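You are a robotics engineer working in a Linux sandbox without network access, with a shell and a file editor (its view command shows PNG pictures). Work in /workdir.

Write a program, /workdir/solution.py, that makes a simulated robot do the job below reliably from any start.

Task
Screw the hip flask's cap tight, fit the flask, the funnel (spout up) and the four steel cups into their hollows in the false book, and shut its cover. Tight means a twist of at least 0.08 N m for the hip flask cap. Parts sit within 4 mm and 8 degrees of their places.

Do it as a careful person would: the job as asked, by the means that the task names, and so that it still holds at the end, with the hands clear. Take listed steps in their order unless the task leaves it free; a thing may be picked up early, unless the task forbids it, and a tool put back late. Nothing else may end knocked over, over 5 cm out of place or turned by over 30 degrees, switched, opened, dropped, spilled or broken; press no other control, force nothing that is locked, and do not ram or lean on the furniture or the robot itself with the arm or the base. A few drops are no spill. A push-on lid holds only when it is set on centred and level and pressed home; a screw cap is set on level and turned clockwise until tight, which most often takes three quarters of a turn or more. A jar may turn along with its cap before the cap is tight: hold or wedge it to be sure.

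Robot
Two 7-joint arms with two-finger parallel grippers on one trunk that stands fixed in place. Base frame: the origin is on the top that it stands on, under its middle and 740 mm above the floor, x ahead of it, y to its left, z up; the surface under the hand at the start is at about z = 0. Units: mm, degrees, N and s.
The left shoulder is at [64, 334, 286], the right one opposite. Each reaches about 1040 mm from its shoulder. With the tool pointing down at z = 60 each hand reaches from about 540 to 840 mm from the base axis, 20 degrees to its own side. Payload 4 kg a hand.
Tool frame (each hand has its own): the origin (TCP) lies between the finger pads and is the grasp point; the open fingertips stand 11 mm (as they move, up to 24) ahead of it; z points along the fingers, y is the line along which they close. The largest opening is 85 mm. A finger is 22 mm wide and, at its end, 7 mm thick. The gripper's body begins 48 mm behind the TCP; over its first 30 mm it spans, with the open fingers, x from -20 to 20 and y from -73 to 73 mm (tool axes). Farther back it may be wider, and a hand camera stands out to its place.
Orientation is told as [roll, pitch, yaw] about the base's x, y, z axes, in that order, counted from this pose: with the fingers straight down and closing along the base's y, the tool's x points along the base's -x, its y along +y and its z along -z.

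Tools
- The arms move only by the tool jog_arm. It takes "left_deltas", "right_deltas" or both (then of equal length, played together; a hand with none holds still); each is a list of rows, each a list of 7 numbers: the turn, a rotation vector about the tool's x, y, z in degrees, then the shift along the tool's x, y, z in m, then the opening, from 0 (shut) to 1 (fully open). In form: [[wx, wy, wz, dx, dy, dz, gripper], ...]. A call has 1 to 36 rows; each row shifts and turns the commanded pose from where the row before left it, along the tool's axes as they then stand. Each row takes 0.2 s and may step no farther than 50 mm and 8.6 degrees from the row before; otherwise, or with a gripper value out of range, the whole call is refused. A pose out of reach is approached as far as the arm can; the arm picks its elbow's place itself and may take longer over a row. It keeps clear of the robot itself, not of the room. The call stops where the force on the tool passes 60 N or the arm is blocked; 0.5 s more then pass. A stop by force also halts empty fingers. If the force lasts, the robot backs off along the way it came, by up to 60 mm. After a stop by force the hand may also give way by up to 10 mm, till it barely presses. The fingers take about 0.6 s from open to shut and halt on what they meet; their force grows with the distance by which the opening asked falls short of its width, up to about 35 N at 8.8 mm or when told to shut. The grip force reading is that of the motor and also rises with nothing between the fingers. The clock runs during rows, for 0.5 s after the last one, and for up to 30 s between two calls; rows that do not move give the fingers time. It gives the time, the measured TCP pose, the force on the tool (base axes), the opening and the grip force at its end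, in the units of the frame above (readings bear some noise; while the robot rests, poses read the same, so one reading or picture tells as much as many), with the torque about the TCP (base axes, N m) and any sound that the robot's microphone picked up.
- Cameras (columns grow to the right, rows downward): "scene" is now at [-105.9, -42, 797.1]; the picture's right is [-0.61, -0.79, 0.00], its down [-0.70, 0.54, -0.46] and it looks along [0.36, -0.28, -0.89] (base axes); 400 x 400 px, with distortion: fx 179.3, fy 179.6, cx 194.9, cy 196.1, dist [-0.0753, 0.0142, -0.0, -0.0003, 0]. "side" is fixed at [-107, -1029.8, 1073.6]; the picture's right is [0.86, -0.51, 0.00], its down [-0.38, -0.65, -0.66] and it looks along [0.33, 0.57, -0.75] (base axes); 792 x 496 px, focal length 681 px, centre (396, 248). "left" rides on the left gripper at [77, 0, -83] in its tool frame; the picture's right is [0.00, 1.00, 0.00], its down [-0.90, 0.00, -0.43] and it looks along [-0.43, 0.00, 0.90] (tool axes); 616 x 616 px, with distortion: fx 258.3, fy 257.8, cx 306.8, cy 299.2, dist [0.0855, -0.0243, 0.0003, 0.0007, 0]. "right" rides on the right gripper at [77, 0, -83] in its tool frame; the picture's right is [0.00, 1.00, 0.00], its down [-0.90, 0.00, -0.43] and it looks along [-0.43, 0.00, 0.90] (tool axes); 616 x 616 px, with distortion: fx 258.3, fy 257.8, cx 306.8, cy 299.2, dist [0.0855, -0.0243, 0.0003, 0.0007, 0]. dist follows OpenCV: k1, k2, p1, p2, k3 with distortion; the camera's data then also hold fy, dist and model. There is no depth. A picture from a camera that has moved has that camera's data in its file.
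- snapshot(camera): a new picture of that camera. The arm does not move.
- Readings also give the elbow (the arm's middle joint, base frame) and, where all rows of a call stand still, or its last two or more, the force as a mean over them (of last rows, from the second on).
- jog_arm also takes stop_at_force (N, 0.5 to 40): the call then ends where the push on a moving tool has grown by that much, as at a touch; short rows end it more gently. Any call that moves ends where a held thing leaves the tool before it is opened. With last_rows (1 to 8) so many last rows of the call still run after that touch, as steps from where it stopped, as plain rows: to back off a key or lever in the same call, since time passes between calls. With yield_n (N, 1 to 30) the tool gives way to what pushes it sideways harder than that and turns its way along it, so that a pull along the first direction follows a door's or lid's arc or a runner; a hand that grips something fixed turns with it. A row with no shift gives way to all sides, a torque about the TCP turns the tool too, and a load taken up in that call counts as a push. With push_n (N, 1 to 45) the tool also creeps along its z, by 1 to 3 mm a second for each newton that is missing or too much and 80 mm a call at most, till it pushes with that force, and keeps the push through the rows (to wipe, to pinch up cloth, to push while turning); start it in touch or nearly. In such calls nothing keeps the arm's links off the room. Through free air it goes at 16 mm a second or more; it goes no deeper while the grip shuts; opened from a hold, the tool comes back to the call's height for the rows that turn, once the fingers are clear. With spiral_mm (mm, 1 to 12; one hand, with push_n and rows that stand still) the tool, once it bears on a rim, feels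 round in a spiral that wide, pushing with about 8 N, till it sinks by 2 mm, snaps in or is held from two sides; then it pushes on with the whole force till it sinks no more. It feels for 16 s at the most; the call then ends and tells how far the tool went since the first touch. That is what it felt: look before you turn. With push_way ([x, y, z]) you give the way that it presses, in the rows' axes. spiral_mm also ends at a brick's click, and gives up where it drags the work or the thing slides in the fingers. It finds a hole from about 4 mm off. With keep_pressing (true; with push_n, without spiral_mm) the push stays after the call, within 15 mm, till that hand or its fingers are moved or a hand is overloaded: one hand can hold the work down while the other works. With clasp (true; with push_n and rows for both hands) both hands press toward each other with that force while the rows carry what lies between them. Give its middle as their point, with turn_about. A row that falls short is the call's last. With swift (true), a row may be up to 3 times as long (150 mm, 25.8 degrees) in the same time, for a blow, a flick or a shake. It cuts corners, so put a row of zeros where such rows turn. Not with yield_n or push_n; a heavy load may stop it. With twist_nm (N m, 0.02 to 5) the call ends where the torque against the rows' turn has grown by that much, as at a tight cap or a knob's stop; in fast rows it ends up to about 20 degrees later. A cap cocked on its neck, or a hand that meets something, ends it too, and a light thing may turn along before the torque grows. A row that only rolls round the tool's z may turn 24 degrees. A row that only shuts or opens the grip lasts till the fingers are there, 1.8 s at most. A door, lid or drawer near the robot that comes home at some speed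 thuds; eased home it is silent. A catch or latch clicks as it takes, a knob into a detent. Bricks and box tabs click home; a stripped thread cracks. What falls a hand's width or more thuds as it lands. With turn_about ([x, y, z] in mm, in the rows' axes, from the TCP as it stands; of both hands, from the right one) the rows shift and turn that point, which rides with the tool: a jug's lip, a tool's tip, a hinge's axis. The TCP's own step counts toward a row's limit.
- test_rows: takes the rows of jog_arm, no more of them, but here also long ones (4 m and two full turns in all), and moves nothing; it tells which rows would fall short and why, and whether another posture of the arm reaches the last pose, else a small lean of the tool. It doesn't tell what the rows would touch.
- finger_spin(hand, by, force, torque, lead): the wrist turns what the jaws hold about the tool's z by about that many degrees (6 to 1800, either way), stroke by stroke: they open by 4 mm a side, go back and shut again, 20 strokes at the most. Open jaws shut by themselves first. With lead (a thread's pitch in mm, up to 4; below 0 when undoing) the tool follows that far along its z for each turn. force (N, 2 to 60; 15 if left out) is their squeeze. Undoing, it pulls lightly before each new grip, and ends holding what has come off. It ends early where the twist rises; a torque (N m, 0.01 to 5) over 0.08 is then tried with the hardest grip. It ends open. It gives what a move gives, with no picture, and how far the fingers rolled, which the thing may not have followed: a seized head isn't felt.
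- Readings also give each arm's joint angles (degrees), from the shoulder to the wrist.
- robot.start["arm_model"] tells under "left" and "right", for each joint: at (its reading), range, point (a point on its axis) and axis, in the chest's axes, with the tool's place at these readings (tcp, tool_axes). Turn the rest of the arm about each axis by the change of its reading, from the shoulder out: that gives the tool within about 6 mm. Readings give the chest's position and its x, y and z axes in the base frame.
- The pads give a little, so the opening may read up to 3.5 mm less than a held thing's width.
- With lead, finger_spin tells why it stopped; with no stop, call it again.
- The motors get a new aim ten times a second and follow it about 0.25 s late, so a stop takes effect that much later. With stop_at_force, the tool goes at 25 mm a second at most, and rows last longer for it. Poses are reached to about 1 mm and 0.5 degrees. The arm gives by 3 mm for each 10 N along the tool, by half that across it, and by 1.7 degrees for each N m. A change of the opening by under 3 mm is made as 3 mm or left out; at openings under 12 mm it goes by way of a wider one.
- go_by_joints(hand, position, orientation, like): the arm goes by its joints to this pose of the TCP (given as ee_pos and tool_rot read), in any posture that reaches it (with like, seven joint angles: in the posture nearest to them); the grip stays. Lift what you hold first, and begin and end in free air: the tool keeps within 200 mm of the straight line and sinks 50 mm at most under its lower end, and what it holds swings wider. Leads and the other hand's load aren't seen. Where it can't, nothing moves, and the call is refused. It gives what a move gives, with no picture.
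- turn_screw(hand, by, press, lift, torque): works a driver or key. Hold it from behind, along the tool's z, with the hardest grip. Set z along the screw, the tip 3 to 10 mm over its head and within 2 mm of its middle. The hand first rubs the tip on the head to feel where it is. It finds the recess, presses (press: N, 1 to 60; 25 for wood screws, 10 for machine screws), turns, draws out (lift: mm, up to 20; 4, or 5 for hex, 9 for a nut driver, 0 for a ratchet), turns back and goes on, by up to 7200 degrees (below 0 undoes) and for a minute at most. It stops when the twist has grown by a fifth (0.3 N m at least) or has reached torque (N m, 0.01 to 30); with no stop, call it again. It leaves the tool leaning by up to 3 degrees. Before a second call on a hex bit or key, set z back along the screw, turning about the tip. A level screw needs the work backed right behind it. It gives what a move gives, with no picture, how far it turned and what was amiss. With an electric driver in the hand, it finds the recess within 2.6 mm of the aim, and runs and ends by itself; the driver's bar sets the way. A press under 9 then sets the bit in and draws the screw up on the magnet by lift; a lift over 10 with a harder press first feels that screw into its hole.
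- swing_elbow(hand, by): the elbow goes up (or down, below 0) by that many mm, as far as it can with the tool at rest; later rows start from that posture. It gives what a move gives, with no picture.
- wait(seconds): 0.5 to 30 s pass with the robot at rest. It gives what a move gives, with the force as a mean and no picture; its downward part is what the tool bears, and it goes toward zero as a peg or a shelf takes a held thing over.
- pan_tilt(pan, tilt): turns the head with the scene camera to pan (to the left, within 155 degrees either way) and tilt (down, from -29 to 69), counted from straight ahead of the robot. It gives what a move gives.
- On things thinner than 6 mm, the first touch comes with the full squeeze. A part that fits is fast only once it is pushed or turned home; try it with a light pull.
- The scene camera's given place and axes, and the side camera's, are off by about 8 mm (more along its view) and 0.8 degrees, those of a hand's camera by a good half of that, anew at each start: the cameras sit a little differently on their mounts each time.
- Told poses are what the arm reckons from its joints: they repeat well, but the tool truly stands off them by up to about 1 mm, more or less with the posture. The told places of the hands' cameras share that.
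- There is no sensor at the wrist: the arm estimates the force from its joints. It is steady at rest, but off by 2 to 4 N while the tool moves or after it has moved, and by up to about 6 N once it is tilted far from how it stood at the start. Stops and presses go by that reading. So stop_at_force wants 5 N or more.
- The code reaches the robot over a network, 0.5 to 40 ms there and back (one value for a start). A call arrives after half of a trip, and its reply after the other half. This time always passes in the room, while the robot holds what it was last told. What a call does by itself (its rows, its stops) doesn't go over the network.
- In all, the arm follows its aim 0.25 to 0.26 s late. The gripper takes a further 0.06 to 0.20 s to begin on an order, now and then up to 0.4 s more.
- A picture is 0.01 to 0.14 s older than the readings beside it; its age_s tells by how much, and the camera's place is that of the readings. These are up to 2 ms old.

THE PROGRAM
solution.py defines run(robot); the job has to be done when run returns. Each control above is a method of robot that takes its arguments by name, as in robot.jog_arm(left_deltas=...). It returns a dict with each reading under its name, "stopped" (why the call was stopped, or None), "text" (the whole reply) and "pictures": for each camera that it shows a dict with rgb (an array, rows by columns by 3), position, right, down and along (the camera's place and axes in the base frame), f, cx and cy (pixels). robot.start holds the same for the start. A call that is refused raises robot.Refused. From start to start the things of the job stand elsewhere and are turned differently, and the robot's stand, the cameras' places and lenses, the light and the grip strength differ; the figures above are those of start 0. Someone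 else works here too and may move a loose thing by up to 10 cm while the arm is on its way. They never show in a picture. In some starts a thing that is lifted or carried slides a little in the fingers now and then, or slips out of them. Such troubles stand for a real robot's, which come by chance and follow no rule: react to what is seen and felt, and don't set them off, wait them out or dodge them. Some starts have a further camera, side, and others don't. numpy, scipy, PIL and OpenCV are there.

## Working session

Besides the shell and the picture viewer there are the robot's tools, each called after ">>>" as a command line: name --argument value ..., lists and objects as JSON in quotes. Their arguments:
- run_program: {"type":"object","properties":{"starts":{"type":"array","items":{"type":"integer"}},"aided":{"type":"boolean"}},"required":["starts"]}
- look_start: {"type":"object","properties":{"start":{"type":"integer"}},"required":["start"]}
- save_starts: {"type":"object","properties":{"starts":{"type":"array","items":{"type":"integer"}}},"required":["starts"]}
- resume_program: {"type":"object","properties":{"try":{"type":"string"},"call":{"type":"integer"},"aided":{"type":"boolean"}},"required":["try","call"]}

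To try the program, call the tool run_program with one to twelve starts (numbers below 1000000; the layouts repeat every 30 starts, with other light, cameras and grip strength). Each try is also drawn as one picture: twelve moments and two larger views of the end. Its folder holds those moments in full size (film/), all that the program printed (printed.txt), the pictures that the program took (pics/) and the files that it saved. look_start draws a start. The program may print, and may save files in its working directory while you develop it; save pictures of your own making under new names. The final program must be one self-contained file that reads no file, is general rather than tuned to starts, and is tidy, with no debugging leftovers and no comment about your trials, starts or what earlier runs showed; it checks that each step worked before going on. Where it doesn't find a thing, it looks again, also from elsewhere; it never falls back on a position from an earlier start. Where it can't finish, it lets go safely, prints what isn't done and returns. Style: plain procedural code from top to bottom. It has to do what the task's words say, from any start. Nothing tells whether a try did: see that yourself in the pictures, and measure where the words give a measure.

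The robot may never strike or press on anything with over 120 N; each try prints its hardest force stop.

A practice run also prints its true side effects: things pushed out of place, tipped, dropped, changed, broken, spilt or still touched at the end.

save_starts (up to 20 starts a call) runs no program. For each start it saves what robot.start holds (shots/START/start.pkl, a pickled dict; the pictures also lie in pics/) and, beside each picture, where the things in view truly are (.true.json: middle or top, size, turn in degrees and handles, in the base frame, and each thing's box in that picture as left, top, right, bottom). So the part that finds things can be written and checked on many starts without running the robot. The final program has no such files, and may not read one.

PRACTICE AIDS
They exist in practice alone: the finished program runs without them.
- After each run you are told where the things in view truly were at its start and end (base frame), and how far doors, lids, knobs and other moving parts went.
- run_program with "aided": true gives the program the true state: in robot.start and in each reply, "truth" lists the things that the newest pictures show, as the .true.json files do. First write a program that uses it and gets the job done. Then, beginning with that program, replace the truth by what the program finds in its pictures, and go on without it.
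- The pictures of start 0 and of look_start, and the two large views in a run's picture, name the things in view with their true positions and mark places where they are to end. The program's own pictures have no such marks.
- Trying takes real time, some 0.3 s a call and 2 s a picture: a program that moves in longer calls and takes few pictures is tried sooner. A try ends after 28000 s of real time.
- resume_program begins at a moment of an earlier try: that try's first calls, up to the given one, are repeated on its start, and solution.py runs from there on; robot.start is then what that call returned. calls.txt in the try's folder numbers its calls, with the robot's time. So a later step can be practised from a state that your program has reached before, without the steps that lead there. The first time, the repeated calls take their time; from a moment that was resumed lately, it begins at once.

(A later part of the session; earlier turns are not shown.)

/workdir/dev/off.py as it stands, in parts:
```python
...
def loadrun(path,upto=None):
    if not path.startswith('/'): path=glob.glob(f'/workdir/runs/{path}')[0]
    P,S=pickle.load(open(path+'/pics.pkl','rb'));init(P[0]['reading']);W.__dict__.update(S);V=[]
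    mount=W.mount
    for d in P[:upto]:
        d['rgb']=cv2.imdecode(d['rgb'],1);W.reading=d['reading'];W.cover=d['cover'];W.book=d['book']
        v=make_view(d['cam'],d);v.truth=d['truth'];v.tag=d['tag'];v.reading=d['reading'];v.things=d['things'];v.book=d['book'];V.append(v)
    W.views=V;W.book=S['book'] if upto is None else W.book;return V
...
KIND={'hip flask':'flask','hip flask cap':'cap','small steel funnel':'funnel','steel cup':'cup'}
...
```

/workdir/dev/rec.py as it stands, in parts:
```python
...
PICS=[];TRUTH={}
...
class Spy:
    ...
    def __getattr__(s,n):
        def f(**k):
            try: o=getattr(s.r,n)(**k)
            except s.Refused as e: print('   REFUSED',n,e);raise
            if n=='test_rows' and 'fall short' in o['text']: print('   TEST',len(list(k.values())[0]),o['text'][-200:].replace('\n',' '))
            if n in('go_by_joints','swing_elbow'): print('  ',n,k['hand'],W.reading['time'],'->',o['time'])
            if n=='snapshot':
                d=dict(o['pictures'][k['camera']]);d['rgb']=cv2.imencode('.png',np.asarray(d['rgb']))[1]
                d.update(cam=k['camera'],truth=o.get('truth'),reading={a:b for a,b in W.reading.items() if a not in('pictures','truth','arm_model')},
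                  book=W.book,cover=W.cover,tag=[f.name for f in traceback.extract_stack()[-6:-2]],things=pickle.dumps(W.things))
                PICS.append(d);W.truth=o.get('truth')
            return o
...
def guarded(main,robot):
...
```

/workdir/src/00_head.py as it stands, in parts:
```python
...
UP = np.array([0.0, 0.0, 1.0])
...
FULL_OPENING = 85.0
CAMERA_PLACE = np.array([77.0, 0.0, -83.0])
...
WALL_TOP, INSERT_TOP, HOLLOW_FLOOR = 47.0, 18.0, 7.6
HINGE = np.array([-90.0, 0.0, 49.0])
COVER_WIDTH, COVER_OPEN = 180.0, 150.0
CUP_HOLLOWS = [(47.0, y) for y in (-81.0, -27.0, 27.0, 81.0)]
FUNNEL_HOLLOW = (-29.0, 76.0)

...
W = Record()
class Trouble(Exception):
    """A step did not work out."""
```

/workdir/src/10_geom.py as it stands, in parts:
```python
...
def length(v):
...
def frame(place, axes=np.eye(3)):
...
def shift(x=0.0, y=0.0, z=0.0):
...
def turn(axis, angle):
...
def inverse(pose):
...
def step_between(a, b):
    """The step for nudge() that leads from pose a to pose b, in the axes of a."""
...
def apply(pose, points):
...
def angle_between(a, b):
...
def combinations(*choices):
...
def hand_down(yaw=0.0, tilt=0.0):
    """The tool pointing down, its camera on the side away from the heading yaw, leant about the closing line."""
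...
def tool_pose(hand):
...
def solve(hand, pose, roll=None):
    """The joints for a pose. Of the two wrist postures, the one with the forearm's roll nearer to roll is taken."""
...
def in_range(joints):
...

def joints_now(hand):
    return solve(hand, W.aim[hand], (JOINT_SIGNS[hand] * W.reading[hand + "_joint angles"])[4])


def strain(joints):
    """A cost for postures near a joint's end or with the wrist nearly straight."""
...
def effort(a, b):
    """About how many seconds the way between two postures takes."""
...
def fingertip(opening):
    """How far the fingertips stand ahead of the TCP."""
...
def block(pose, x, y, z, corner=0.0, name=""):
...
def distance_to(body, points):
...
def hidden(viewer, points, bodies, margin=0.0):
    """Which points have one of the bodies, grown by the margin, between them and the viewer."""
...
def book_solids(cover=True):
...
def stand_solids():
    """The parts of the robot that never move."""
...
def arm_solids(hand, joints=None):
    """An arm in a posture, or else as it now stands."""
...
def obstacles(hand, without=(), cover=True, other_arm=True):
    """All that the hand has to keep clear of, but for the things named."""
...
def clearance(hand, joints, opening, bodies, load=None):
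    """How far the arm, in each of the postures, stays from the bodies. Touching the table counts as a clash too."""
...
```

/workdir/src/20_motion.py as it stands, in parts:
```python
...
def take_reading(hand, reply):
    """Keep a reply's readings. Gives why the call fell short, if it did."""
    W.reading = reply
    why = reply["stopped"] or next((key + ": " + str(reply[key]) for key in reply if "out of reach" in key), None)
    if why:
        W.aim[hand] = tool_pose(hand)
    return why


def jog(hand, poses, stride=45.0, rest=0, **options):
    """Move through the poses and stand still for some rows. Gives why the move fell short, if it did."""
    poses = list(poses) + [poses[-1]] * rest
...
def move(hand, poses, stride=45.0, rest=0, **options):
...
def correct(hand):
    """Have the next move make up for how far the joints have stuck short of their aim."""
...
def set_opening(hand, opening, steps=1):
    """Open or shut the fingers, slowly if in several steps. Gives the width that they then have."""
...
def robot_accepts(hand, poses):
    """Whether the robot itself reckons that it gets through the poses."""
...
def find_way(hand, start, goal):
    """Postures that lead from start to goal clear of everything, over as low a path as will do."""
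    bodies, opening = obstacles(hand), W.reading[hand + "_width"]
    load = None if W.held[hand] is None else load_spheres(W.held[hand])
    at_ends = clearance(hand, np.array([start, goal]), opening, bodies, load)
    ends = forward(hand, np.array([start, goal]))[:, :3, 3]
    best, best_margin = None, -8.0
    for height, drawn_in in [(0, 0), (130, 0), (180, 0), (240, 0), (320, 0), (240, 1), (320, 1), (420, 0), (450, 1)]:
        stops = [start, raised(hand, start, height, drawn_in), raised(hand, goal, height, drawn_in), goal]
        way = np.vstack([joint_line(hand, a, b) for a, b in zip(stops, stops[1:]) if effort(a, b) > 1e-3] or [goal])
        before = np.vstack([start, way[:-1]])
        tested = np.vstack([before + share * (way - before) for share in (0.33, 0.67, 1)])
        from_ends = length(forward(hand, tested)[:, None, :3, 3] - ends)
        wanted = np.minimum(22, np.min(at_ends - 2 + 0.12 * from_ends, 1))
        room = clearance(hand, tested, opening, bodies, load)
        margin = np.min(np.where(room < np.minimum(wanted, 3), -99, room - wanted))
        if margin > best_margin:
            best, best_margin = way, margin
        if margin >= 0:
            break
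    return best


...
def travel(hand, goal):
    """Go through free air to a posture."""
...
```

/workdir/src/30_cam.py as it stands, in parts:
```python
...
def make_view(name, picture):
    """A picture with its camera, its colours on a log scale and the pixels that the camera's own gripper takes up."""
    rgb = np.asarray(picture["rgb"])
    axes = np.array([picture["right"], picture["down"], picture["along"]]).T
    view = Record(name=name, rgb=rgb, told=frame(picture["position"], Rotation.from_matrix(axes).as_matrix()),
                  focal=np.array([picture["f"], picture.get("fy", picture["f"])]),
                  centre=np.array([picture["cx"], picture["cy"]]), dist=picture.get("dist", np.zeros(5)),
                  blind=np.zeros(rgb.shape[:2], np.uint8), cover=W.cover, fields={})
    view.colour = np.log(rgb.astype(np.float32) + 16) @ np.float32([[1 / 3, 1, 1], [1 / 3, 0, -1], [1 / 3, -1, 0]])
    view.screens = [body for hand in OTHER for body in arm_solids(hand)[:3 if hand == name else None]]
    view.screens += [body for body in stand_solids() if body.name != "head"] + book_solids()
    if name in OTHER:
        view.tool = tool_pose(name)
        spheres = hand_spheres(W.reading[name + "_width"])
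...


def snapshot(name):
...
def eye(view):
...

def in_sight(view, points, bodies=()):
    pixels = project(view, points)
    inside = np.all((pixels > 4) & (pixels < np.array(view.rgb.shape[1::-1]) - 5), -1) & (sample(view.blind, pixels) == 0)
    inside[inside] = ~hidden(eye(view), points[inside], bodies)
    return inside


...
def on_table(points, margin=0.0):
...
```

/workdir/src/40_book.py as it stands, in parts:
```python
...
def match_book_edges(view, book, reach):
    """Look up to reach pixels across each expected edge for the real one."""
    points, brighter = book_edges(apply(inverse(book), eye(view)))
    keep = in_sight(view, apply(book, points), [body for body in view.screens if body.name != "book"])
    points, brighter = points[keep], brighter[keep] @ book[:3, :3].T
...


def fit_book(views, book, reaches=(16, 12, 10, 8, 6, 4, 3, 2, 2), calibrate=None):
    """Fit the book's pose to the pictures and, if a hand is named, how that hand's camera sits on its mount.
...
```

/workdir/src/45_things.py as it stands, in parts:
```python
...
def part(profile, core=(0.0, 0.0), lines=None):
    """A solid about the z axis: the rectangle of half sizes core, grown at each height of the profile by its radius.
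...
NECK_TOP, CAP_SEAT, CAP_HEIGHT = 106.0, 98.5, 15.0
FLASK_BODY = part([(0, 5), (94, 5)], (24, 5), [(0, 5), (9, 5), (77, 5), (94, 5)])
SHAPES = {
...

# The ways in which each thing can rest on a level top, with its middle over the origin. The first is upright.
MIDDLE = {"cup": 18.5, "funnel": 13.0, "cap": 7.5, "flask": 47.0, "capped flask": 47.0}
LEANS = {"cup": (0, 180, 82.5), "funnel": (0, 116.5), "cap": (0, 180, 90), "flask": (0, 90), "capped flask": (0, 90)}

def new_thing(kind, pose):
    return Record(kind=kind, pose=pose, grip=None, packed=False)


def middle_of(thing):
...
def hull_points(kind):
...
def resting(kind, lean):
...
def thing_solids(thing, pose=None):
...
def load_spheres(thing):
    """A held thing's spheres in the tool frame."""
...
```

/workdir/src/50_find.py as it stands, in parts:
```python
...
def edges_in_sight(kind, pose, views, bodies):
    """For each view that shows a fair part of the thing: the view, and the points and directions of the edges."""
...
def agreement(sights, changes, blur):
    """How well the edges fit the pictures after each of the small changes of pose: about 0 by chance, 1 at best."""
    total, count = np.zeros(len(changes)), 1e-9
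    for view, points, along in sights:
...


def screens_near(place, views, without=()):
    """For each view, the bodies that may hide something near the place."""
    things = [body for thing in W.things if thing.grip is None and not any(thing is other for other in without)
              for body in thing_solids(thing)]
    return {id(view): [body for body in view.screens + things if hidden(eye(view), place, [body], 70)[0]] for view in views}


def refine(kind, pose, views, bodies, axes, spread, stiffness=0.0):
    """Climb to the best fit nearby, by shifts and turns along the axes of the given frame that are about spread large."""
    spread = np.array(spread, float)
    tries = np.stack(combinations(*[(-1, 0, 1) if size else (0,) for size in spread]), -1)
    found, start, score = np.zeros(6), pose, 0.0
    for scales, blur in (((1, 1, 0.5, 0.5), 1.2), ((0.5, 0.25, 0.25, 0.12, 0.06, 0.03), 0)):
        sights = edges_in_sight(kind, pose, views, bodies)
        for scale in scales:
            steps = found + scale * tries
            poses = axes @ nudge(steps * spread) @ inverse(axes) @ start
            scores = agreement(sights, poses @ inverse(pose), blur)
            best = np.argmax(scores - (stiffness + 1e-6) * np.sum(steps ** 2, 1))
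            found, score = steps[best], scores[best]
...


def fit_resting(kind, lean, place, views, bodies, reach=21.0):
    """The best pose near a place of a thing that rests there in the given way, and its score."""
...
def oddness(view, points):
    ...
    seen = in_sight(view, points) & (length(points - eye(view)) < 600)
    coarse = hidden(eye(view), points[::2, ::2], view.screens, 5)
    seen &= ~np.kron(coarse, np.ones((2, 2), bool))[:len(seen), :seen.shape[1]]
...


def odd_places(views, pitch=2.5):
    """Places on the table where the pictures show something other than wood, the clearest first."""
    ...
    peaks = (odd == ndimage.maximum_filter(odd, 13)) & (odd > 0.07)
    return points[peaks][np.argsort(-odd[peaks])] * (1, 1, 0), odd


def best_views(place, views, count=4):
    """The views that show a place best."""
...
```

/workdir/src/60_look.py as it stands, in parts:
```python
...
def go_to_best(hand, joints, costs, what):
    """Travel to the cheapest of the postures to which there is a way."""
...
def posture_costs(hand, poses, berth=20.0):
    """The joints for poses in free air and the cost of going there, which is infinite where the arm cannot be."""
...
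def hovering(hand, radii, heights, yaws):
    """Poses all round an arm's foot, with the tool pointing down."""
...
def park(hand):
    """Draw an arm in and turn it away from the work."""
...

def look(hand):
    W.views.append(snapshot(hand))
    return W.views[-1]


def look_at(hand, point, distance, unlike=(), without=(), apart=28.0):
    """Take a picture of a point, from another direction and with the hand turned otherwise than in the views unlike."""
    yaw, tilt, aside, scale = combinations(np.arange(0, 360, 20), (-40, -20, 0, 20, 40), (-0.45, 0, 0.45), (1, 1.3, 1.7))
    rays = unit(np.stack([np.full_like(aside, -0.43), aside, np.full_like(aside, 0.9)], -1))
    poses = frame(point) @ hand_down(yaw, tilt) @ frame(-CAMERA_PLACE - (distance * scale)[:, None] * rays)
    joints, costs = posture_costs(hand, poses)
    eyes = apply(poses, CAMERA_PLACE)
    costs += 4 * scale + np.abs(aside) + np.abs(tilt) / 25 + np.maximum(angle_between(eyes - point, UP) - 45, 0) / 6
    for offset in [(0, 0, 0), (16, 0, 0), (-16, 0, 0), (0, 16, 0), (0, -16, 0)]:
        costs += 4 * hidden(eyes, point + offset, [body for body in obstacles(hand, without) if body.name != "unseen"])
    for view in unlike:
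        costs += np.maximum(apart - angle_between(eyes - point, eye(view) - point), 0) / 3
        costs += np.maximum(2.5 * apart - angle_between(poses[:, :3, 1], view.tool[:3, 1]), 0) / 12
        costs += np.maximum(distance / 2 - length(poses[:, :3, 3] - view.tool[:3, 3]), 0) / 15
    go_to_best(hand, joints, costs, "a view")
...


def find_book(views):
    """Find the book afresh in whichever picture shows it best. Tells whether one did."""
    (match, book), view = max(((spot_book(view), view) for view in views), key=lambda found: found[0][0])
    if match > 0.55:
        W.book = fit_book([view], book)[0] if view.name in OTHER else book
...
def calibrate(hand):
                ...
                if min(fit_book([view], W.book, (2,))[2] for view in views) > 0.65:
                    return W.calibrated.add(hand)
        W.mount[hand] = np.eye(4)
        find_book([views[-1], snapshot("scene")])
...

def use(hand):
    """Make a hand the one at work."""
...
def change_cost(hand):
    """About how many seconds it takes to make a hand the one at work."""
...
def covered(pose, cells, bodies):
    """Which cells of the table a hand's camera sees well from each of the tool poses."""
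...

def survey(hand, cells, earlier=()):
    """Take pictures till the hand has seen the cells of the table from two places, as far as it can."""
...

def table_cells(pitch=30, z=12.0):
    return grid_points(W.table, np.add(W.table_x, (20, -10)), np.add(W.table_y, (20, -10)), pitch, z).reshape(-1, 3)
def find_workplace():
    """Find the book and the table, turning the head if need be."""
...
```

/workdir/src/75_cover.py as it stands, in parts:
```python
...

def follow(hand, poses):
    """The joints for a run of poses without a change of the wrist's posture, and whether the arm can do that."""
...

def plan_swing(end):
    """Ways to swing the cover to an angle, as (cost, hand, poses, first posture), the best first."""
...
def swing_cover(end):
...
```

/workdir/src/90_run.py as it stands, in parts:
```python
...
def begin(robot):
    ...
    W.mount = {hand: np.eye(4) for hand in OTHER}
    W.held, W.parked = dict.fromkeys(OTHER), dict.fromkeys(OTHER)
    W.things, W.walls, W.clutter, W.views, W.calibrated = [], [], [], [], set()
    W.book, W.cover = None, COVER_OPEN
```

```bash
cd /workdir; python3 - <<'E'
s=open('src/45_things.py').read()
a=s.index('FLASK_BODY =');b=s.index('# The ways in which')
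s=s[:a]+'''FLASK_BODY = part([(0, 5), (94.4, 5)], (23.8, 4.8), [(0, 5), (15.8, 5), (77.6, 5), (94.4, 5)])
SHAPES = {
    "cup": [part([(0, 13.2), (37, 18.6)], lines=[(0, 13.2), (37, 17.6)])],
    "funnel": [part([(0, 19.2), (8.6, 19.2), (23.4, 4.4), (37.8, 4.4)], lines=[(0, 19.2), (8.6, 19.2), (23.4, 4.4), (37.8, 2.8)])],
    "cap": [part([(0, 9.2), (CAP_HEIGHT, 9.2)], lines=[(0, 7.4), (0, 9.2), (CAP_HEIGHT, 8.6)])],
    "flask": [FLASK_BODY, part([(94.4, 6.3), (NECK_TOP, 6.3)], lines=[(94.4, 6.3), (NECK_TOP, 6.3), (NECK_TOP, 4.8)])],
    "capped flask": [FLASK_BODY, part([(CAP_SEAT, 9.2), (CAP_SEAT + CAP_HEIGHT, 9.2)])],
}
PARTS = ["flask", "cap", "funnel"] + ["cup"] * 4

'''+s[b:]
s=s.replace("return Record(kind=kind, pose=pose, grip=None, packed=False)",'''"""grip is the tool's pose in the thing's frame while it is held; hollow is its pose in the book once it is packed."""
    return Record(kind=kind, pose=pose, views=list(views), grip=None, hollow=None)''').replace("def new_thing(kind, pose):","def new_thing(kind, pose, views=()):")
open('src/45_things.py','w').write(s)

s=open('src/30_cam.py').read()
s=s.replace('''    if name in OTHER:
        view.tool''','''    view.things = [body for thing in W.things for body in thing_solids(thing)]
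    if name in OTHER:
        view.tool''')
s=s.replace("def in_sight(view, points, bodies=()):","def in_sight(view, points, bodies=(), margin=0.0):").replace("points[inside], bodies)","points[inside], bodies, margin)")
open('src/30_cam.py','w').write(s)

s=open('src/40_book.py').read()
s=s.replace('[body for body in view.screens if body.name != "book"])','[body for body in view.screens + view.things if body.name != "book"], 1.5)')
open('src/40_book.py','w').write(s)

s=open('src/20_motion.py').read()
s=s.replace('''    if why:
        W.aim[hand] = tool_pose(hand)
    return why
''','''    if why:
        W.aim[hand] = tool_pose(hand)
    if W.held[hand] is not None:
        W.held[hand].pose = tool_pose(hand) @ inverse(W.held[hand].grip)
    return why
''')
s=s.replace('''bodies, opening = obstacles(hand), W.reading[hand + "_width"]''','''bodies, opening = obstacles(hand), min(W.reading[hand + "_width"], FULL_OPENING)''')
open('src/20_motion.py','w').write(s)

s=open('src/75_cover.py').read()
a=s.index('def follow');b=s.index('def plan_swing');fol=s[a:b];s=s[:a]+s[b:]
open('src/75_cover.py','w').write(s)
s=open('src/10_geom.py').read()
s=s.replace('def joints_now',fol+'def joints_now')
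open('src/10_geom.py','w').write(s)

s=open('src/50_find.py').read()
s=s.replace("coarse = hidden(eye(view), points[::2, ::2], view.screens, 5)","coarse = hidden(eye(view), points[::2, ::2], view.screens + [block(W.book, (-90, 90), (-122, 122), (0, WALL_TOP))], 6)")
s=s.replace("* (1, 1, 0), odd\n","* (1, 1, 0)\n").replace("total, count = np.zeros(len(changes)), 1e-9","total, count = np.zeros(len(changes)), 6.0")
s=s.replace('''    things = [body for thing in W.things if thing.grip is None and not any(thing is other for other in without)
              for body in thing_solids(thing)]''','''    things = [body for thing in W.things if not any(thing is other for other in without) for body in thing_solids(thing)]''')
s=s.replace('''def refine(kind, pose, views, bodies, axes, spread, stiffness=0.0):
    """Climb to the best fit nearby, by shifts and turns along the axes of the given frame that are about spread large."""
    spread = np.array(spread, float)
    tries = np.stack(combinations(*[(-1, 0, 1) if size else (0,) for size in spread]), -1)
    found, start, score = np.zeros(6), pose, 0.0
    for scales, blur in (((1, 1, 0.5, 0.5), 1.2), ((0.5, 0.25, 0.25, 0.12, 0.06, 0.03), 0)):
        sights = edges_in_sight(kind, pose, views, bodies)
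        for scale in scales:
            steps = found + scale * tries
''','''def refine(kind, pose, views, bodies, axes, spread, stiffness=0.0):
    """Climb to the best fit nearby, by shifts and turns along the axes of the given frame that are about spread large."""
    spread = np.array(spread, float)
    wide = np.stack(combinations(*[np.linspace(-2, 2, 2 * int(size / step) + 1) * (size >= step)
                                   for size, step in zip(spread, (0.6, 0.6, 0.6, 2, 2, 2))]), -1)
    near = np.stack(combinations(*[(-1 / max(size, 1), 0, 1 / max(size, 1)) if size else (0,) for size in spread]), -1)
    found, start, score = np.zeros(6), pose, 0.0
    for rounds, blur in (([wide, near, near / 2], 1.2), ([near / n for n in (2, 2, 4, 4, 8, 16)], 0)):
        sights = edges_in_sight(kind, pose, views, bodies)
        for tries in rounds:
            steps = found + tries
''')
s+='''def identify(place, views, choices):
    """Of the choices of kind and lean, the thing that best fits the pictures of a place, and its score."""
    views = best_views(place, views)
    bodies, found = screens_near(place, views), (None, 0.0)
    taken = [body for thing in W.things for body in thing_solids(thing)] + book_solids() + stand_solids()
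    for kind, lean in choices if views else ():
        pose, score = fit_resting(kind, lean, place, views, bodies, 48 if "flask" in kind else 27)
        thing = new_thing(kind, pose, views)
        if score > found[1] and min(distance_to(body, middle_of(thing)) for body in taken) > 5:
            found = thing, score
    return found


def missing():
    kinds = list(W.parts)
    for thing in W.things:
        kinds.remove(thing.kind)
    return kinds


def explained(place):
    return any(distance_to(body, place + 12 * UP) < 22 for thing in W.things for body in thing_solids(thing))


'''
open('src/50_find.py','w').write(s)

s=open('src/60_look.py').read()
a=s.index('def look(hand)');b=s.index('def look_at')
s=s[:a]+'''def look(hand):
    """Take a picture with a hand's camera, and make sure by it that the book is where it was."""
    view = snapshot(hand)
    if hand in W.calibrated and W.cover > 80 and match_book_edges(view, W.book, 2)[3] > 150:
        book, count, share = fit_book([view], W.book, (6, 3, 2))
        if share > 0.5 and length(step_between(W.book, book)) < 1.5:
            W.book_views += [view] * (count > 140 and len(W.book_views) < 14)
        elif share > 0.5:
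            W.book, W.book_views = book, []
        else:
            before = W.book
            if find_book([view], 0.4) and fit_book([view], W.book, (2,))[2] > 0.5:
                W.book_views = []
                raise Trouble("the book has been moved")
            W.book = before
    return view


'''+s[b:]
s=s.replace("def find_book(views):","def find_book(views, least=0.55):").replace("match > 0.55","match > least")
s=s.replace('''                    return W.calibrated.add(hand)
''','''                    W.book_views += views
                    W.calibrated.add(hand)
                    return refit_camera(hand)
''')
s=s.replace('''def use(hand):''','''def refit_camera(hand):
    if sum(view.name == hand for view in W.book_views) >= 3:
        W.book = fit_book(W.book_views, W.book, (6, 4, 3, 2, 2), hand)[0]


def use(hand):''')
a=s.index('def survey');b=s.index('def table_cells')
s=s[:a]+'''def survey(hand, cells, views, least_gain):
    """Add pictures to the views till the cells of the table have been seen from two places, as far as it pays."""
    poses = hovering(hand, (240, 380, 520, 640), (230,), np.arange(0, 360, 45))
    sees = covered(poses, cells, book_solids() + stand_solids() + arm_solids(OTHER[hand]))
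    for _ in range(10):
        wanted = np.maximum(2 - sum((covered(view.tool, cells, view.screens) for view in views), np.zeros(len(cells))), 0)
        gain = sees @ wanted
        for view in views:
            gain[(length(apply(poses, CAMERA_PLACE) - eye(view)) < 100) & (view.cover == W.cover)] = 0
        joints, costs = posture_costs(hand, poses)
        costs = np.where(gain >= least_gain, (costs + 3) / np.maximum(gain, 1), np.inf)
        if np.isinf(costs).all():
            return
        go_to_best(hand, joints, costs, "a view of the table")
        views.append(look(hand))


def close_views(hand, place, count=2):
    views = []
    for _ in range(count):
        views.append(look_at(hand, place, 170, views, apart=45))
    return views


def find_things(hand, views, dismissed):
    """Add the missing things that the views show. What is doubtful or not upright is first looked at from close by."""
    places = odd_places(views)[:24]
    every = [(kind, lean) for kind in sorted(set(W.parts)) for lean in LEANS[kind]]
    for choices in ([(kind, 0) for kind in ("cup", "funnel", "cap")], [(kind, lean) for kind, lean in every if "flask" in kind],
                    [(kind, lean) for kind, lean in every if "flask" not in kind]):
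        for place in places:
            if explained(place) or not any(kind in missing() for kind, _ in choices):
                continue
            thing, score = identify(place, views, choices)
            if thing is None or thing.kind not in missing() or score < 0.4:
                continue
            sure = score > 0.52 and len(thing.views) > 1 and (thing.pose[2, 2] > 0.9 or "flask" in thing.kind)
            if not sure or thing.kind == "cap":
                place = middle_of(thing)
                if len(choices) == 3 and not sure or any(length(place - other) < 15 for other in dismissed):
                    continue
                dismissed.append(place)
                thing, score = identify(place * (1, 1, 0), close_views(hand, place, 1 if sure else 3) + views, every)
            if score > 0.45 and thing.kind in missing():
                W.things.append(thing)


def search(hand, near=None):
    """Find the missing things: near a place if one is given, then all over the table, then under the cover."""
    cells = table_cells()
    x, y, _ = apply(inverse(W.book), cells).T
    under_cover = cells[(x < -100) & (x > -260) & (np.abs(y) < 130)]
    W.clutter = [block(W.table, W.table_x, W.table_y, (0, 115 if any("flask" in kind for kind in missing()) else 40), name="unseen")]
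    use(hand)
    views, dismissed = [view for view in W.book_views if not W.things], []
    rounds = [(cells, 60), (cells, 5), (under_cover, 3)]
    for area, least_gain in rounds if near is None else [(cells[length(cells - near) < 170], 8)] + rounds:
        if area is under_cover and W.cover > 100:
            swing_cover(COVER_UPRIGHT)
            use(hand)
        survey(hand, area, views, least_gain)
        refit_camera(hand)
        find_things(hand, views, dismissed)
        if not missing():
            break
    W.clutter = []


'''+s[b:]
open('src/60_look.py','w').write(s)
s=open('src/00_head.py').read()
s=s.replace("COVER_WIDTH, COVER_OPEN = 180.0, 150.0","COVER_WIDTH, COVER_OPEN, COVER_UPRIGHT, COVER_AJAR = 180.0, 150.0, 91.0, 3.5").replace("FUNNEL_HOLLOW = (-29.0, 76.0)","FUNNEL_HOLLOW, FLASK_HOLLOW = (-29.0, 76.0), (-29.0, -42.4)")
open('src/00_head.py','w').write(s)
s=open('src/90_run.py').read()
s=s.replace("W.things, W.walls, W.clutter, W.views, W.calibrated = [], [], [], [], set()","W.parts, W.things, W.walls, W.clutter = list(PARTS), [], [], []\n    W.book_views, W.shunned, W.calibrated = [], [], set()")
open('src/90_run.py','w').write(s)
E
cat > src/70_carry.py <<'E'
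# ---------------------------------------------------------------- planning grips

BACK_OFF, LIFT = 70.0, 55.0


def new_grip(tip, tilt, width, yaw=0, cost=0.0, packs=False):
    """A grip with the middle of the fingertips at tip (along the heading yaw, and up) in the thing's frame.

    packs tells whether the thing can be set into its hollow with it.
    """
    pose = turn("z", yaw) @ shift(tip[0], 0, tip[1]) @ hand_down(0, tilt) @ shift(z=-fingertip(width))
    return Record(pose=pose, tilt=tilt, width=width, cost=cost, packs=packs)


def grips_for(kind):
    grips = []
    for tilt in (0, 15, -15, 30, -30, 45, -45, 60):
        sin, cos = np.sin(np.radians(tilt)), np.cos(np.radians(tilt))
        cost, corner_clear = (tilt / 18) ** 2, 2.2 + 11 * abs(sin)
        if kind == "cup":
            grips.append(new_grip((-11 * sin, 36 - 11 * cos), tilt, 37, cost=cost, packs=True))
            if abs(tilt) >= 45:
                grips.append(new_grip((-6 * sin, 20 + 6 * cos), tilt - 180, 33, cost=cost))
        elif kind == "funnel" and tilt < 60:
            grips.append(new_grip((-5.5 * sin * cos, 31 - 5.5 * cos * cos), tilt, 8.6, cost=2 * cost, packs=True))
        elif kind == "funnel":
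            grips.append(new_grip((-8.5, corner_clear), tilt, 38, cost=3 * cost))
        elif kind == "cap":
            grips.append(new_grip((-2.2 if tilt == 60 else -7 * sin, corner_clear), tilt, 18.5, cost=cost, packs=tilt == 0))
            if abs(tilt) == 45:
                grips.append(new_grip((0, corner_clear), tilt, 18.5, cost=3 * cost))
        else:
            grips.append(new_grip((-10 * sin, 80 - 10 * cos), tilt, 58, 90, cost / 2))
            if kind == "flask":
                grips.append(new_grip((-8 * sin, 82 - 8 * cos), tilt, 20, 0, cost / 2))
    if "flask" in kind:
        for lean, depth in ((0, 6), (10, 6), (-10, 6), (20, 4.5), (-20, 4.5), (30, 2.8), (-30, 2.8)):
            for tilt in (90 - lean, lean - 90):
                tip = np.array([0, 47]) - depth * np.array([np.sin(np.radians(tilt)), np.cos(np.radians(tilt))])
                grips.append(new_grip(tip, tilt, 58, 90, (lean / 12) ** 2, abs(lean) <= 20))
    return grips


def spun(kind, poses):
    """The poses, each with all the turns about the thing's axis that leave it looking the same."""
    return np.asarray(poses)[..., None, :, :] @ turn("z", np.arange(0, 360, 180 if "flask" in kind else 15))


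def grip_costs(hand, kind, poses, grip, bodies, slack):
    """What it costs to take up or set down a thing in each of the poses with a grip, and the joints at each.

    The fingers come and go along the tool's axis, opened wider by slack; the thing goes straight up or down.
    """
    tools = (poses @ grip.pose).reshape(-1, 4, 4)
    costs, joints = np.full(len(tools), np.inf), np.zeros((len(tools), 6))
    level = np.flatnonzero((np.abs(tools[:, 2, 1]) < 0.13) & (tools[:, 2, 2] < -0.05))
    if len(level):
        path = [shift(z=z) @ tools[level] for z in (LIFT, 20)] + [tools[level] @ shift(z=-z) for z in (0, 15, 35, BACK_OFF)]
        run, able = follow(hand, np.stack(path, 1))
        level, run = level[able], run[able]
    if len(level):
        load = load_spheres(Record(kind=kind, grip=grip.pose))
        empty = clearance(hand, run[:, 2:].reshape(-1, 6), grip.width + slack, bodies).reshape(-1, 4)
        loaded = clearance(hand, run[:, :2].reshape(-1, 6), grip.width, bodies, load).reshape(-1, 2)
        room = np.minimum(empty.min(1), loaded.min(1))
        costs[level] = np.where(room > 0.5, 2 * strain(run).max(1) + 12 / np.maximum(room, 0.5), np.inf)
        joints[level] = run[:, 2]
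    for shunned_hand, pose in W.shunned:
        alike = (length(tools[:, :3, 3] - pose[:3, 3]) < 25) & (np.abs(tools[:, :3, :3] - pose[:3, :3]).max((1, 2)) < 0.35)
        costs += 15 * alike * (shunned_hand == hand)
    return costs.reshape(poses.shape[:-2]), joints.reshape(poses.shape[:-2] + (6,))


def grip_obstacles(hand, thing):
    bodies = obstacles(hand, [thing], other_arm=W.held[OTHER[hand]] not in (None, thing))
    return [body for body in bodies if body.name != "insert"]


def free_spots(thing, room):
    """Places on the table with room round them, out of the cover's reach and away from the edges."""
    spots = table_cells(50, 0)
    spots = spots[on_table(spots, 110)]
    bodies = stand_solids()[:2] + [block(W.book, (-250, 90), (-122, 122), (0, 140))]
    bodies += [body for other in W.things if other is not thing for body in thing_solids(other)]
    free = np.min([distance_to(body, spots + 15 * UP) for body in bodies], 0) > room
    return spots[free & (np.min([length((spots - foot)[:, :2]) for foot in W.shoulder.values()], 0) > 280)]


def ways_to_take(thing):
    """For each hand and grip with which the thing can be had, the best way, as (cost, hand, grip, pose, joints)."""
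    for hand in OTHER:
        if W.held[hand] is thing:
            return [(0.0, hand, Record(**{**vars(W.grip[hand]), "pose": thing.grip}), thing.pose, joints_now(hand))]
    ways, poses = [], spun(thing.kind, thing.pose)
    for hand in [hand for hand in OTHER if W.held[hand] is None]:
        bodies = grip_obstacles(hand, thing)
        for grip in grips_for(thing.kind):
            costs, joints = grip_costs(hand, thing.kind, poses, grip, bodies, 14)
            costs = costs + effort(joints_now(hand), joints) / 2 + grip.cost + change_cost(hand)
            best = np.argmin(costs)
            if np.isfinite(costs[best]):
                ways.append((costs[best], hand, grip, poses[best], joints[best]))
    return ways


def best_move(thing, ways, targets, extra=0.0):
    """The cheapest way to bring the thing to one of the target poses, each of which may bear an extra cost."""
    best, targets = Record(cost=np.inf), spun(thing.kind, targets)
    for cost, hand, grip, pose, first in sorted(ways, key=lambda way: way[0]):
        if cost + np.min(extra) < best.cost:
            costs, joints = grip_costs(hand, thing.kind, targets, grip, grip_obstacles(hand, thing), 4)
            costs = cost + costs + effort(first, joints) / 2 + np.reshape(extra, (-1, 1))
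            index = np.unravel_index(np.argmin(costs), costs.shape)
            if costs[index] < best.cost:
                best = Record(cost=costs[index], hand=hand, grip=grip, start=pose, target=targets[index], index=index[0])
    return best


def relay_poses(thing, onward):
    """Poses on the table from which the thing can be taken with one of the onward (cost, hand, grip), and their costs."""
    spots = free_spots(thing, 95 if "flask" in thing.kind else 70)
    reach = np.min([np.abs(length((spots - W.shoulder[hand])[:, :2]) - 450) for _, hand, _ in onward], 0)
    detour = length(spots - thing.pose[:3, 3]) + length(spots - W.book[:3, 3]) / 2 + reach
    spots = spots[np.argsort(detour)[:40:2]]
    rests = [turn("z", yaw) @ resting(thing.kind, lean) for lean in LEANS[thing.kind]
             if lean == 0 or "flask" in thing.kind or lean < 180 and thing.pose[2, 2] < -0.8
             for yaw in (range(0, 360, 30) if lean or "flask" in thing.kind else (0,))]
    poses = (frame(spots)[:, None] @ np.array(rests)).reshape(-1, 4, 4)
    costs = [cost + grip_costs(hand, thing.kind, spun(thing.kind, poses), grip, grip_obstacles(hand, thing), 14)[0].min(1)
             for cost, hand, grip in sorted(onward, key=lambda way: way[0])[:8]]
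    return poses, np.min(costs, 0)


def plan_carry(thing, targets, extra=0.0, packing=False):
    """The next move toward one of the targets: straight there, or to where the thing can be gripped anew.

    The move names the angle at which it needs the cover.
    """
    plans, now = [Record(cost=np.inf)], W.cover
    try:
        for cover, toll in ((now, 0), (COVER_UPRIGHT if now > 120 else COVER_OPEN, 18)):
            if min(plan.cost for plan in plans) < toll + 4:
                break
            W.cover = cover
            ways = ways_to_take(thing)
            plans.append(best_move(thing, [way for way in ways if way[2].packs or not packing], targets, extra + toll))
            plans[-1].cover, plans[-1].final = cover, True
            if ways and min(plan.cost for plan in plans) > toll + 30:
                onward = [(np.min(grip_costs(hand, thing.kind, spun(thing.kind, targets), grip, grip_obstacles(hand, thing), 4)[0].min(1)
                                  + extra) + grip.cost + 8 * (hand not in W.calibrated), hand, grip)
                          for hand in OTHER for grip in grips_for(thing.kind) if grip.packs or not packing]
                poses, costs = relay_poses(thing, onward)
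                plans.append(best_move(thing, ways, poses, costs + toll + 25))
                plans[-1].cover, plans[-1].final = cover, False
    finally:
        W.cover = now
    best = min(plans, key=lambda plan: plan.cost)
    if np.isinf(best.cost):
        raise Trouble(f"there is no way to move the {thing.kind}")
    return best


# ---------------------------------------------------------------- taking up and setting down

def lose(thing, why):
    """Note that a thing is not where it was taken to be, so that it is searched for."""
    for hand in OTHER:
        if W.held[hand] is thing:
            W.held[hand] = None
    W.things = [other for other in W.things if other is not thing]
    W.last_seen = middle_of(thing) * (1, 1, 0)
    raise Trouble(f"the {thing.kind} {why}")


def check_resting(hand, thing):
    """Look whether a thing still rests where it did, and measure its pose anew."""
    view, axes = look(hand), frame(middle_of(thing))
    views = thing.views[:2] + [view]
    bodies = screens_near(axes[:3, 3], views, [thing])
    turning = 0 if "flask" not in thing.kind and abs(thing.pose[2, 2]) > 0.99 else 2
    if not edges_in_sight(thing.kind, thing.pose, [view], bodies):
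        return
    pose, score = refine(thing.kind, thing.pose, [view], bodies, axes, (2.5, 2.5, 0, 0, 0, turning), 0.004)
    if score < 0.33:
        lose(thing, "is not where it was")
    if length(step_between(thing.pose, pose)) > 2.5:
        views = [view]
    thing.pose = refine(thing.kind, pose, views, bodies, axes, (0.5, 0.5, 0, 0, 0, turning / 2))[0]
    thing.views = views[::-1]


def check_held(hand):
    """Look how the held thing now sits in the fingers. Gives the picture."""
    thing = W.held[hand]
    if W.reading[hand + "_width"] < W.grip[hand].width - 5:
        lose(thing, "has slipped out of the fingers")
    view = look(hand)
    axes = view.tool @ shift(z=fingertip(W.grip[hand].width) - 8)
    bodies = screens_near(axes[:3, 3], [view], [thing])
    pose, score = refine(thing.kind, thing.pose, [view], bodies, axes, (3, 0.59, 3, 0, 6, 0), 0.02)
    if score > 0.25:
        thing.pose, thing.grip = pose, inverse(pose) @ view.tool
    return view


def settle(hand, pose):
    """Go to a pose nearby as exactly as the joints allow."""
    move(hand, [pose], 6, rest=1)
    for _ in range(2):
        if length(step_between(pose, tool_pose(hand))[:3]) > 0.5:
            correct(hand)
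            move(hand, [pose], 6, rest=1)


def take(hand, thing, grip, pose):
    """Close the fingers on a thing that rests in the given one of its like poses."""
    use(hand)
    thing.pose = pose
    set_opening(hand, grip.width + 14)
    W.shunned.append((hand, pose @ grip.pose))
    travel(hand, follow(hand, pose @ grip.pose @ shift(z=[0, -BACK_OFF]))[0][1])
    check_resting(hand, thing)
    tool = thing.pose @ grip.pose
    if not robot_accepts(hand, [tool @ shift(z=-35), tool, shift(z=20) @ tool]):
        raise Trouble(f"the {hand} arm cannot reach the {thing.kind} that way")
    move(hand, [tool @ shift(z=-BACK_OFF + 10), tool @ shift(z=-32)], 14)
    correct(hand)
    move(hand, [tool @ shift(z=-28), tool], 5, stop_at_force=12)
    if length(step_between(tool, tool_pose(hand))[:3]) > 0.8:
        settle(hand, tool)
    set_opening(hand, max(grip.width - 10, 0), 4)
    if abs(W.reading[hand + "_width"] - grip.width) > 4.5:
        let_go(hand, grip.width + 14)
        lose(thing, "did not come to lie between the fingers")
    W.shunned.pop()
    W.held[hand], W.grip[hand] = thing, grip
    seat = inverse(tool_pose(hand)) @ thing.pose
    thing.grip = grip.pose @ shift(*(inverse(grip.pose)[:3, 3] - seat[:3, 3]) * (1, 0, 1))
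    thing.views, thing.hollow = [], None


def let_go(hand, opening):
    thing, W.held[hand] = W.held[hand], None
    if thing is not None:
        thing.grip = None
    set_opening(hand, opening)
    move(hand, [W.aim[hand] @ shift(z=-20)], 7)
    move(hand, [W.aim[hand] @ shift(z=20 - BACK_OFF)], 20, rest=1)


def lift(hand):
    move(hand, [shift(z=z) @ W.aim[hand] for z in (3, 10, LIFT)], 16, rest=1)
    check_held(hand)


def set_down(hand, target, in_book):
    """Bring the held thing over a target, line it up, lower it till it bears, and let go."""
    thing, seat = W.held[hand], inverse(W.book) @ target
    W.shunned.append((hand, target @ thing.grip))
    travel(hand, follow(hand, shift(z=[0, LIFT]) @ target @ thing.grip)[0][1])
    check_held(hand)
    for _ in range(4):
        target = W.book @ seat if in_book else target
        move(hand, [shift(z=16 if in_book else 8) @ target @ thing.grip], 12, rest=1)
        if in_book:
            book, count, _ = fit_book([check_held(hand)], W.book, (4, 3, 2))
            target = (book if count > 40 else W.book) @ seat
            settle(hand, shift(z=14) @ target @ thing.grip)
        tool = target @ thing.grip
        jog(hand, [shift(z=-1.5) @ tool], 3, stop_at_force=7)
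        if tool_pose(hand)[2, 3] < tool[2, 3] + 3.5:
            break
    else:
        move(hand, [shift(z=LIFT) @ tool], 12)
        raise Trouble(f"the {thing.kind} does not go down into its place")
    if W.reading[hand + "_width"] < W.grip[hand].width - 5:
        lose(thing, "has slipped out of the fingers")
    W.shunned.pop()
    let_go(hand, W.grip[hand].width + (5 if in_book else 9))
    thing.pose = target
    check_resting(hand, thing)


def make_move(thing, plan, in_book=False):
    if W.held[plan.hand] is not thing:
        take(plan.hand, thing, plan.grip, plan.start)
    if apply(thing.pose, hull_points(thing.kind))[:, 2].min() < 30:
        lift(plan.hand)
    set_down(plan.hand, plan.target, in_book)


def carry(thing, targets, extra=0.0, packing=False):
    """Bring a thing to one of the targets. Gives that target's index."""
    for _ in range(5):
        plan = plan_carry(thing, targets, extra, packing)
        if abs(plan.cover - W.cover) > 20:
            swing_cover(plan.cover)
        if W.held[OTHER[plan.hand]] is None:
            park(OTHER[plan.hand])
        make_move(thing, plan, packing and plan.final)
        if plan.final:
            return plan.index
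    raise Trouble(f"the {thing.kind} does not get any nearer to its place")


E
sed -i 's/W.held, W.parked = dict.fromkeys(OTHER), dict.fromkeys(OTHER)/W.held, W.grip, W.parked = (dict.fromkeys(OTHER) for _ in range(3))/' src/90_run.py
sed -i 's/other_arm=W.held\[OTHER\[hand\]\] not in (None, thing))/other_arm=W.held[OTHER[hand]] is not None and W.held[OTHER[hand]] is not thing)/' src/70_carry.py
cat > src/80_cap.py <<'E'
# ---------------------------------------------------------------- the cap

def the(kind):
    """The nearest thing of a kind that is not packed yet, searching for it if need be."""
    if kind in missing() or W.last_seen is not None:
        free = [hand for hand in OTHER if W.held[hand] is None]
        search(min(free, key=lambda hand: length(W.shoulder[hand] - W.book[:3, 3])), W.last_seen)
        W.last_seen = None
    loose = [thing for thing in W.things if thing.kind == kind and thing.hollow is None]
    if not loose:
        raise Trouble(f"a {kind} is nowhere to be seen")
    return min(loose, key=lambda thing: min([way[0] for way in ways_to_take(thing)], default=np.inf)) if loose[1:] else loose[0]


def ready_cap(cap):
    """Move the cap, if need be, to where a hand can take it from straight above. Gives that hand."""
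    for _ in range(5):
        ways = ways_to_take(cap)
        square = [way for way in ways if way[2].packs and way[0] < 25]
        if square:
            return min(square, key=lambda way: way[0])[1]
        if min([way[0] for way in ways], default=np.inf) > 20 and W.cover > 120 and distance_to(book_solids()[-1], cap.pose[:3, 3]) < 150:
            swing_cover(COVER_UPRIGHT)
            continue
        hands = [hand for hand in W.calibrated if W.held[hand] is None or W.held[hand] is cap]
        onward = [(0 if grip.packs else 30, hand, grip) for hand in hands for grip in grips_for("cap") if grip.tilt in (0, 60)]
        plan = best_move(cap, ways, *relay_poses(cap, onward))
        if np.isinf(plan.cost):
            break
        make_move(cap, plan)
    raise Trouble("there is no way to take the cap")


def turning_poses(hand, neck, grip):
    """Tool poses over the neck, in clockwise order, from one end of the wrist's roll to the other."""
    poses = frame(neck) @ turn("z", np.arange(0, 360, 8)) @ grip
    roll = solve(hand, poses)[:, 5]
    return poses[np.argsort(roll)][np.abs(np.sort(roll)) < 155]


def stations(hand, flask, cap):
    """Poses for the flask in which the other hand can hold it while this one fetches the cap and turns it on."""
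    helper, cap_grip = OTHER[hand], grips_for("cap")[0]
    hold = next(grip for grip in grips_for("flask") if grip.tilt == 80)
    spots = free_spots(flask, 90)
    poses = (frame(spots)[:, None] @ turn("z", np.arange(0, 360, 20))).reshape(-1, 4, 4)
    if flask.grip is None and flask.pose[2, 2] > 0.9:
        poses = np.concatenate([spun("flask", flask.pose), poses])
    costs, joints = grip_costs(helper, "flask", poses, hold, obstacles(helper, [flask], other_arm=False), 14)
    costs += np.maximum(np.abs(length(poses[:, :2, 3] - W.shoulder[hand][:2]) - 450) - 100, 0) / 30
    costs += length(poses[:, :3, 3] - cap.pose[:3, 3]) / 200 + length(poses[:, :3, 3] - W.book[:3, 3]) / 200
    costs += 20 * (length(poses[:, :3, 3] - flask.pose[:3, 3]) > 1)
    found = []
    for index in np.argsort(costs)[:min(np.isfinite(costs).sum(), 200)]:
        arm = arm_solids(helper, joints[index])
        turning = solve(hand, turning_poses(hand, apply(poses[index], NECK_TOP * UP), cap_grip.pose)[::3])
        if len(turning) and in_range(turning).all():
            bodies = obstacles(hand, [flask, cap], other_arm=False)
            room = clearance(hand, turning, 28, bodies + arm[:4]).min()
            fetch = grip_costs(hand, "cap", spun("cap", cap.pose), cap_grip, bodies + arm + thing_solids(flask, poses[index]), 14)[0]
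            if room > 12 and np.isfinite(fetch.min()):
                found.append((costs[index] + 100 / room + fetch.min(), poses[index]))
        if len(found) == 16:
            break
    if not found:
        raise Trouble("there is no place where both hands can work on the flask")
    found.sort(key=lambda station: station[0])
    return np.array([pose for _, pose in found]), np.array([cost for cost, _ in found]), hold


def hold_flask(hand, flask, cap):
    """Stand the flask where the hand can cap it, and have the other hand hold it there."""
    poses, costs, hold = stations(hand, flask, cap)
    index = 0 if length(poses[0, :3, 3] - flask.pose[:3, 3]) < 1 else carry(flask, poses, costs - costs[0])
    pose = min(spun("flask", flask.pose), key=lambda pose: length(step_between(pose, poses[index])))
    take(OTHER[hand], flask, hold, pose)


def bring_cap(hand, flask, cap):
    """Fetch the cap and hold it just over the neck, with the wrist wound back."""
    if cap.grip is None:
        ways = [way for way in ways_to_take(cap) if way[2].packs]
        if not ways:
            raise Trouble("the cap cannot be taken while the flask is held")
        _, _, grip, pose, _ = min(ways, key=lambda way: way[0])
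        take(hand, cap, grip, pose)
        lift(hand)
    tool = turning_poses(hand, apply(flask.pose, NECK_TOP * UP), cap.grip)[0]
    spin = frame((0, 0, 0), (tool @ inverse(cap.grip))[:3, :3])
    travel(hand, solve(hand, shift(z=35) @ tool))
    for height in (12, 4):
        view = check_held(hand)
        bodies = screens_near(flask.pose[:3, 3], [view], [flask])
        bodies[id(view)] = [body for body in bodies[id(view)] if body.name == "thing"]
        pose, score = refine("flask", flask.pose, [view], bodies, frame(middle_of(flask)), (2, 2, 0, 0, 0, 2), 0.004)
        print("neck", score, step_between(flask.pose, pose), "cap", step_between(inverse(W.grip[hand].pose), inverse(cap.grip)))
        if score < 0.25:
            raise Trouble("the flask's neck is not to be seen")
        settle(hand, frame(apply(pose, (NECK_TOP + height) * UP)) @ spin @ cap.grip)
    return apply(pose, NECK_TOP * UP)


E
cat > src/85_pack.py <<'E'
# ---------------------------------------------------------------- packing

def hollows(kind):
    """The poses in the book's frame in which things of a kind are to lie."""
    if kind == "cup":
        return [shift(x, y, HOLLOW_FLOOR) for x, y in CUP_HOLLOWS]
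    if kind == "funnel":
        return [shift(*FUNNEL_HOLLOW, HOLLOW_FLOOR)]
    return [shift(*FLASK_HOLLOW, HOLLOW_FLOOR) @ turn("z", 180) @ resting(kind, 90)]


def pack(kind):
    """Fill all the hollows for a kind of thing."""
    while True:
        filled = [thing.hollow for thing in W.things if thing.hollow is not None]
        empty = [hollow for hollow in hollows(kind) if not any(np.allclose(hollow, other) for other in filled)]
        if not empty:
            return
        thing = the(kind)
        thing.hollow = empty[carry(thing, W.book @ np.array(empty), packing=True)]


E
sh dev/build.sh
python3 - <<'E'
s=open('/workdir/dev/rec.py').read()
s=s.replace("things=pickle.dumps(W.things))","things=[Record(**{**vars(t),'views':[]}) for t in W.things],held={h:[i for i,t in enumerate(W.things) if t is W.held[h]] for h in OTHER},mount=dict(W.mount),grips=dict(W.grip))")
s+='''
def err(t):
    T=[x for x in (getattr(W,'truth',None) or []) if KIND.get(x['name'])==t.kind.split()[-1]]
    if not T: return ''
    c=apply(t.pose,UP*{'flask':53,'cap':7.5,'funnel':19,'cup':18.5}[t.kind.split()[-1]]);x=min(T,key=lambda x:length(c-x['centre']))
    return f"err{c-x['centre']} tilt {angle_between(t.pose[:3,2],UP):.0f}/{x['tilt']}"
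def extra(r): return {k:v for k,v in r.items() if v and not k.startswith(('left_','right_','chest','head','text','truth','pictures','time','stopped in')) and 'allow a turn' not in k}
def show(h,tag='',*a):
    r=W.reading;print(tag,r['time'],r[h+'_ee_pos'],'F',r[h+'_wrist_force'],'Tz',r[h+'_wrist_torque'][2],'w',r[h+'_width'],extra(r) or '',*a)
LOG=[]
def log(*a): LOG.append(' '.join(map(str,(W.reading['time'],)+a)));open('log.txt','a').write(LOG[-1]+'\\n')
SCORES=[]
def hook(name,after):
    f=getattr(full,name)
    def g(*a,**k):
        t=time.time()
        try: r=f(*a,**k)
        except Trouble as e: log(name,'TROUBLE',e,np.round(SCORES[-2:],2).tolist());raise
        m=after(r,*a,**k)
        if m is not None: log(name,m,f'({time.time()-t:.0f}s)' if time.time()-t>2 else '')
        return r
    setattr(full,name,g);globals()[name]=g
hook('refine',lambda r,*a,**k:SCORES.append(r[1]))
hook('check_resting',lambda r,h,t:f"{t.kind} {np.round(SCORES[-2:],2).tolist()} {err(t)}")
hook('check_held',lambda r,h:f"{SCORES[-1]:.2f} w{W.reading[h+'_width']} {step_between(W.held[h].grip,W.grip[h].pose)[[0,1,2,4]]} {err(W.held[h])} pic{len(PICS)-1}")
hook('plan_carry',lambda r,t,*a,**k:f"{t.kind} {np.int32(t.pose[:3,3])} {r.hand} tilt {r.grip.tilt} w{r.grip.width} cost {r.cost:.0f} cover {r.cover:.0f} final {r.final} to {np.int32(r.target[:3,3])}")
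hook('identify',lambda r,p,v,c:f"{np.int32(p[:2])} {r[0].kind} {angle_between(r[0].pose[:3,2],UP):.0f} {r[1]:.2f} n{len(r[0].views)}" if r[0] and r[1]>.36 else None)
hook('take',lambda r,h,t,g,p:f"{h} {t.kind} tilt {g.tilt} w{W.reading[h+'_width']} f{W.reading[h+'_finger_force']}")
hook('take_reading',lambda r,h,rep:f"{h} {rep[h+'_ee_pos']} {extra(rep)}" if extra(rep) else None)
hook('search',lambda r,*a:f"missing {missing()} pics {len(PICS)}")
hook('swing_cover',lambda r,e:f"{r} {e}")
hook('refit_camera',lambda r,h:f"{h} {step_between(np.eye(4),W.mount[h])}")
hook('stations',lambda r,*a:f"{np.int32(r[0][0,:2,3])} {r[1][0]:.0f}")
'''
open('/workdir/dev/rec.py','w').write(s)
s=open('/workdir/dev/off.py').read()
s=s.replace("W.book=d['book']\n","W.book=d['book'];W.things=d['things'] if isinstance(d['things'],list) else [];W.mount=d.get('mount',mount)\n").replace("v.things=d['things'];","v.d=d;")
open('/workdir/dev/off.py','w').write(s)
s=open('/workdir/src/90_run.py').read()
s=s.replace("W.book, W.cover = None, COVER_OPEN","W.book, W.cover, W.last_seen = None, COVER_OPEN, None")
open('/workdir/src/90_run.py','w').write(s)
E
sh dev/build.sh
cat > solution.py <<'E'
import sys; sys.path.insert(0,'/workdir/dev')
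from rec import *
def run(robot): guarded(main,robot)
def tr(): return [(t['name'][-3:],t['centre'],t['yaw'],t['tilt']) for t in W.truth if 'flask' in t['name']]
def main(robot):
    begin(robot);find_workplace()
    flask,cap=the('flask'),the('cap')
    h=ready_cap(cap);o=OTHER[h]
    hold_flask(h,flask,cap)
    neck=bring_cap(h,flask,cap);snapshot(o);show(h,'over',tr())
    print(jog(h,[shift(z=-14)@W.aim[h]],1.5,stop_at_force=7));snapshot(o);show(h,'down',tr())
    for i in range(7):
        c=frame((W.aim[h]@inverse(cap.grip))[:3,3])
        why=jog(h,[c@turn('z',-a)@inverse(c)@W.aim[h] for a in range(8,41,8)],push_n=6,twist_nm=.3);W.aim[h][2,3]=tool_pose(h)[2,3];snapshot(o);show(h,'turn',tr(),W.reading[o+'_wrist_torque'])
        if why: break
    for tq in(.15,.25):
        take_reading(h,robot.finger_spin(hand=h,by=180,force=25,torque=tq,lead=2));snapshot(o);show(h,'spin',tr())
    W.aim[h]=tool_pose(h);let_go(h,34)
    W.things=[t for t in W.things if t is not cap];W.parts=['capped flask']+PARTS[2:];flask.kind='capped flask'
    for k in('capped flask','funnel','cup'): pack(k)
    look_at(h,apply(W.book,(0,0,25)),230)
    swing_cover(COVER_AJAR)
E
```

```text
(no output)
```

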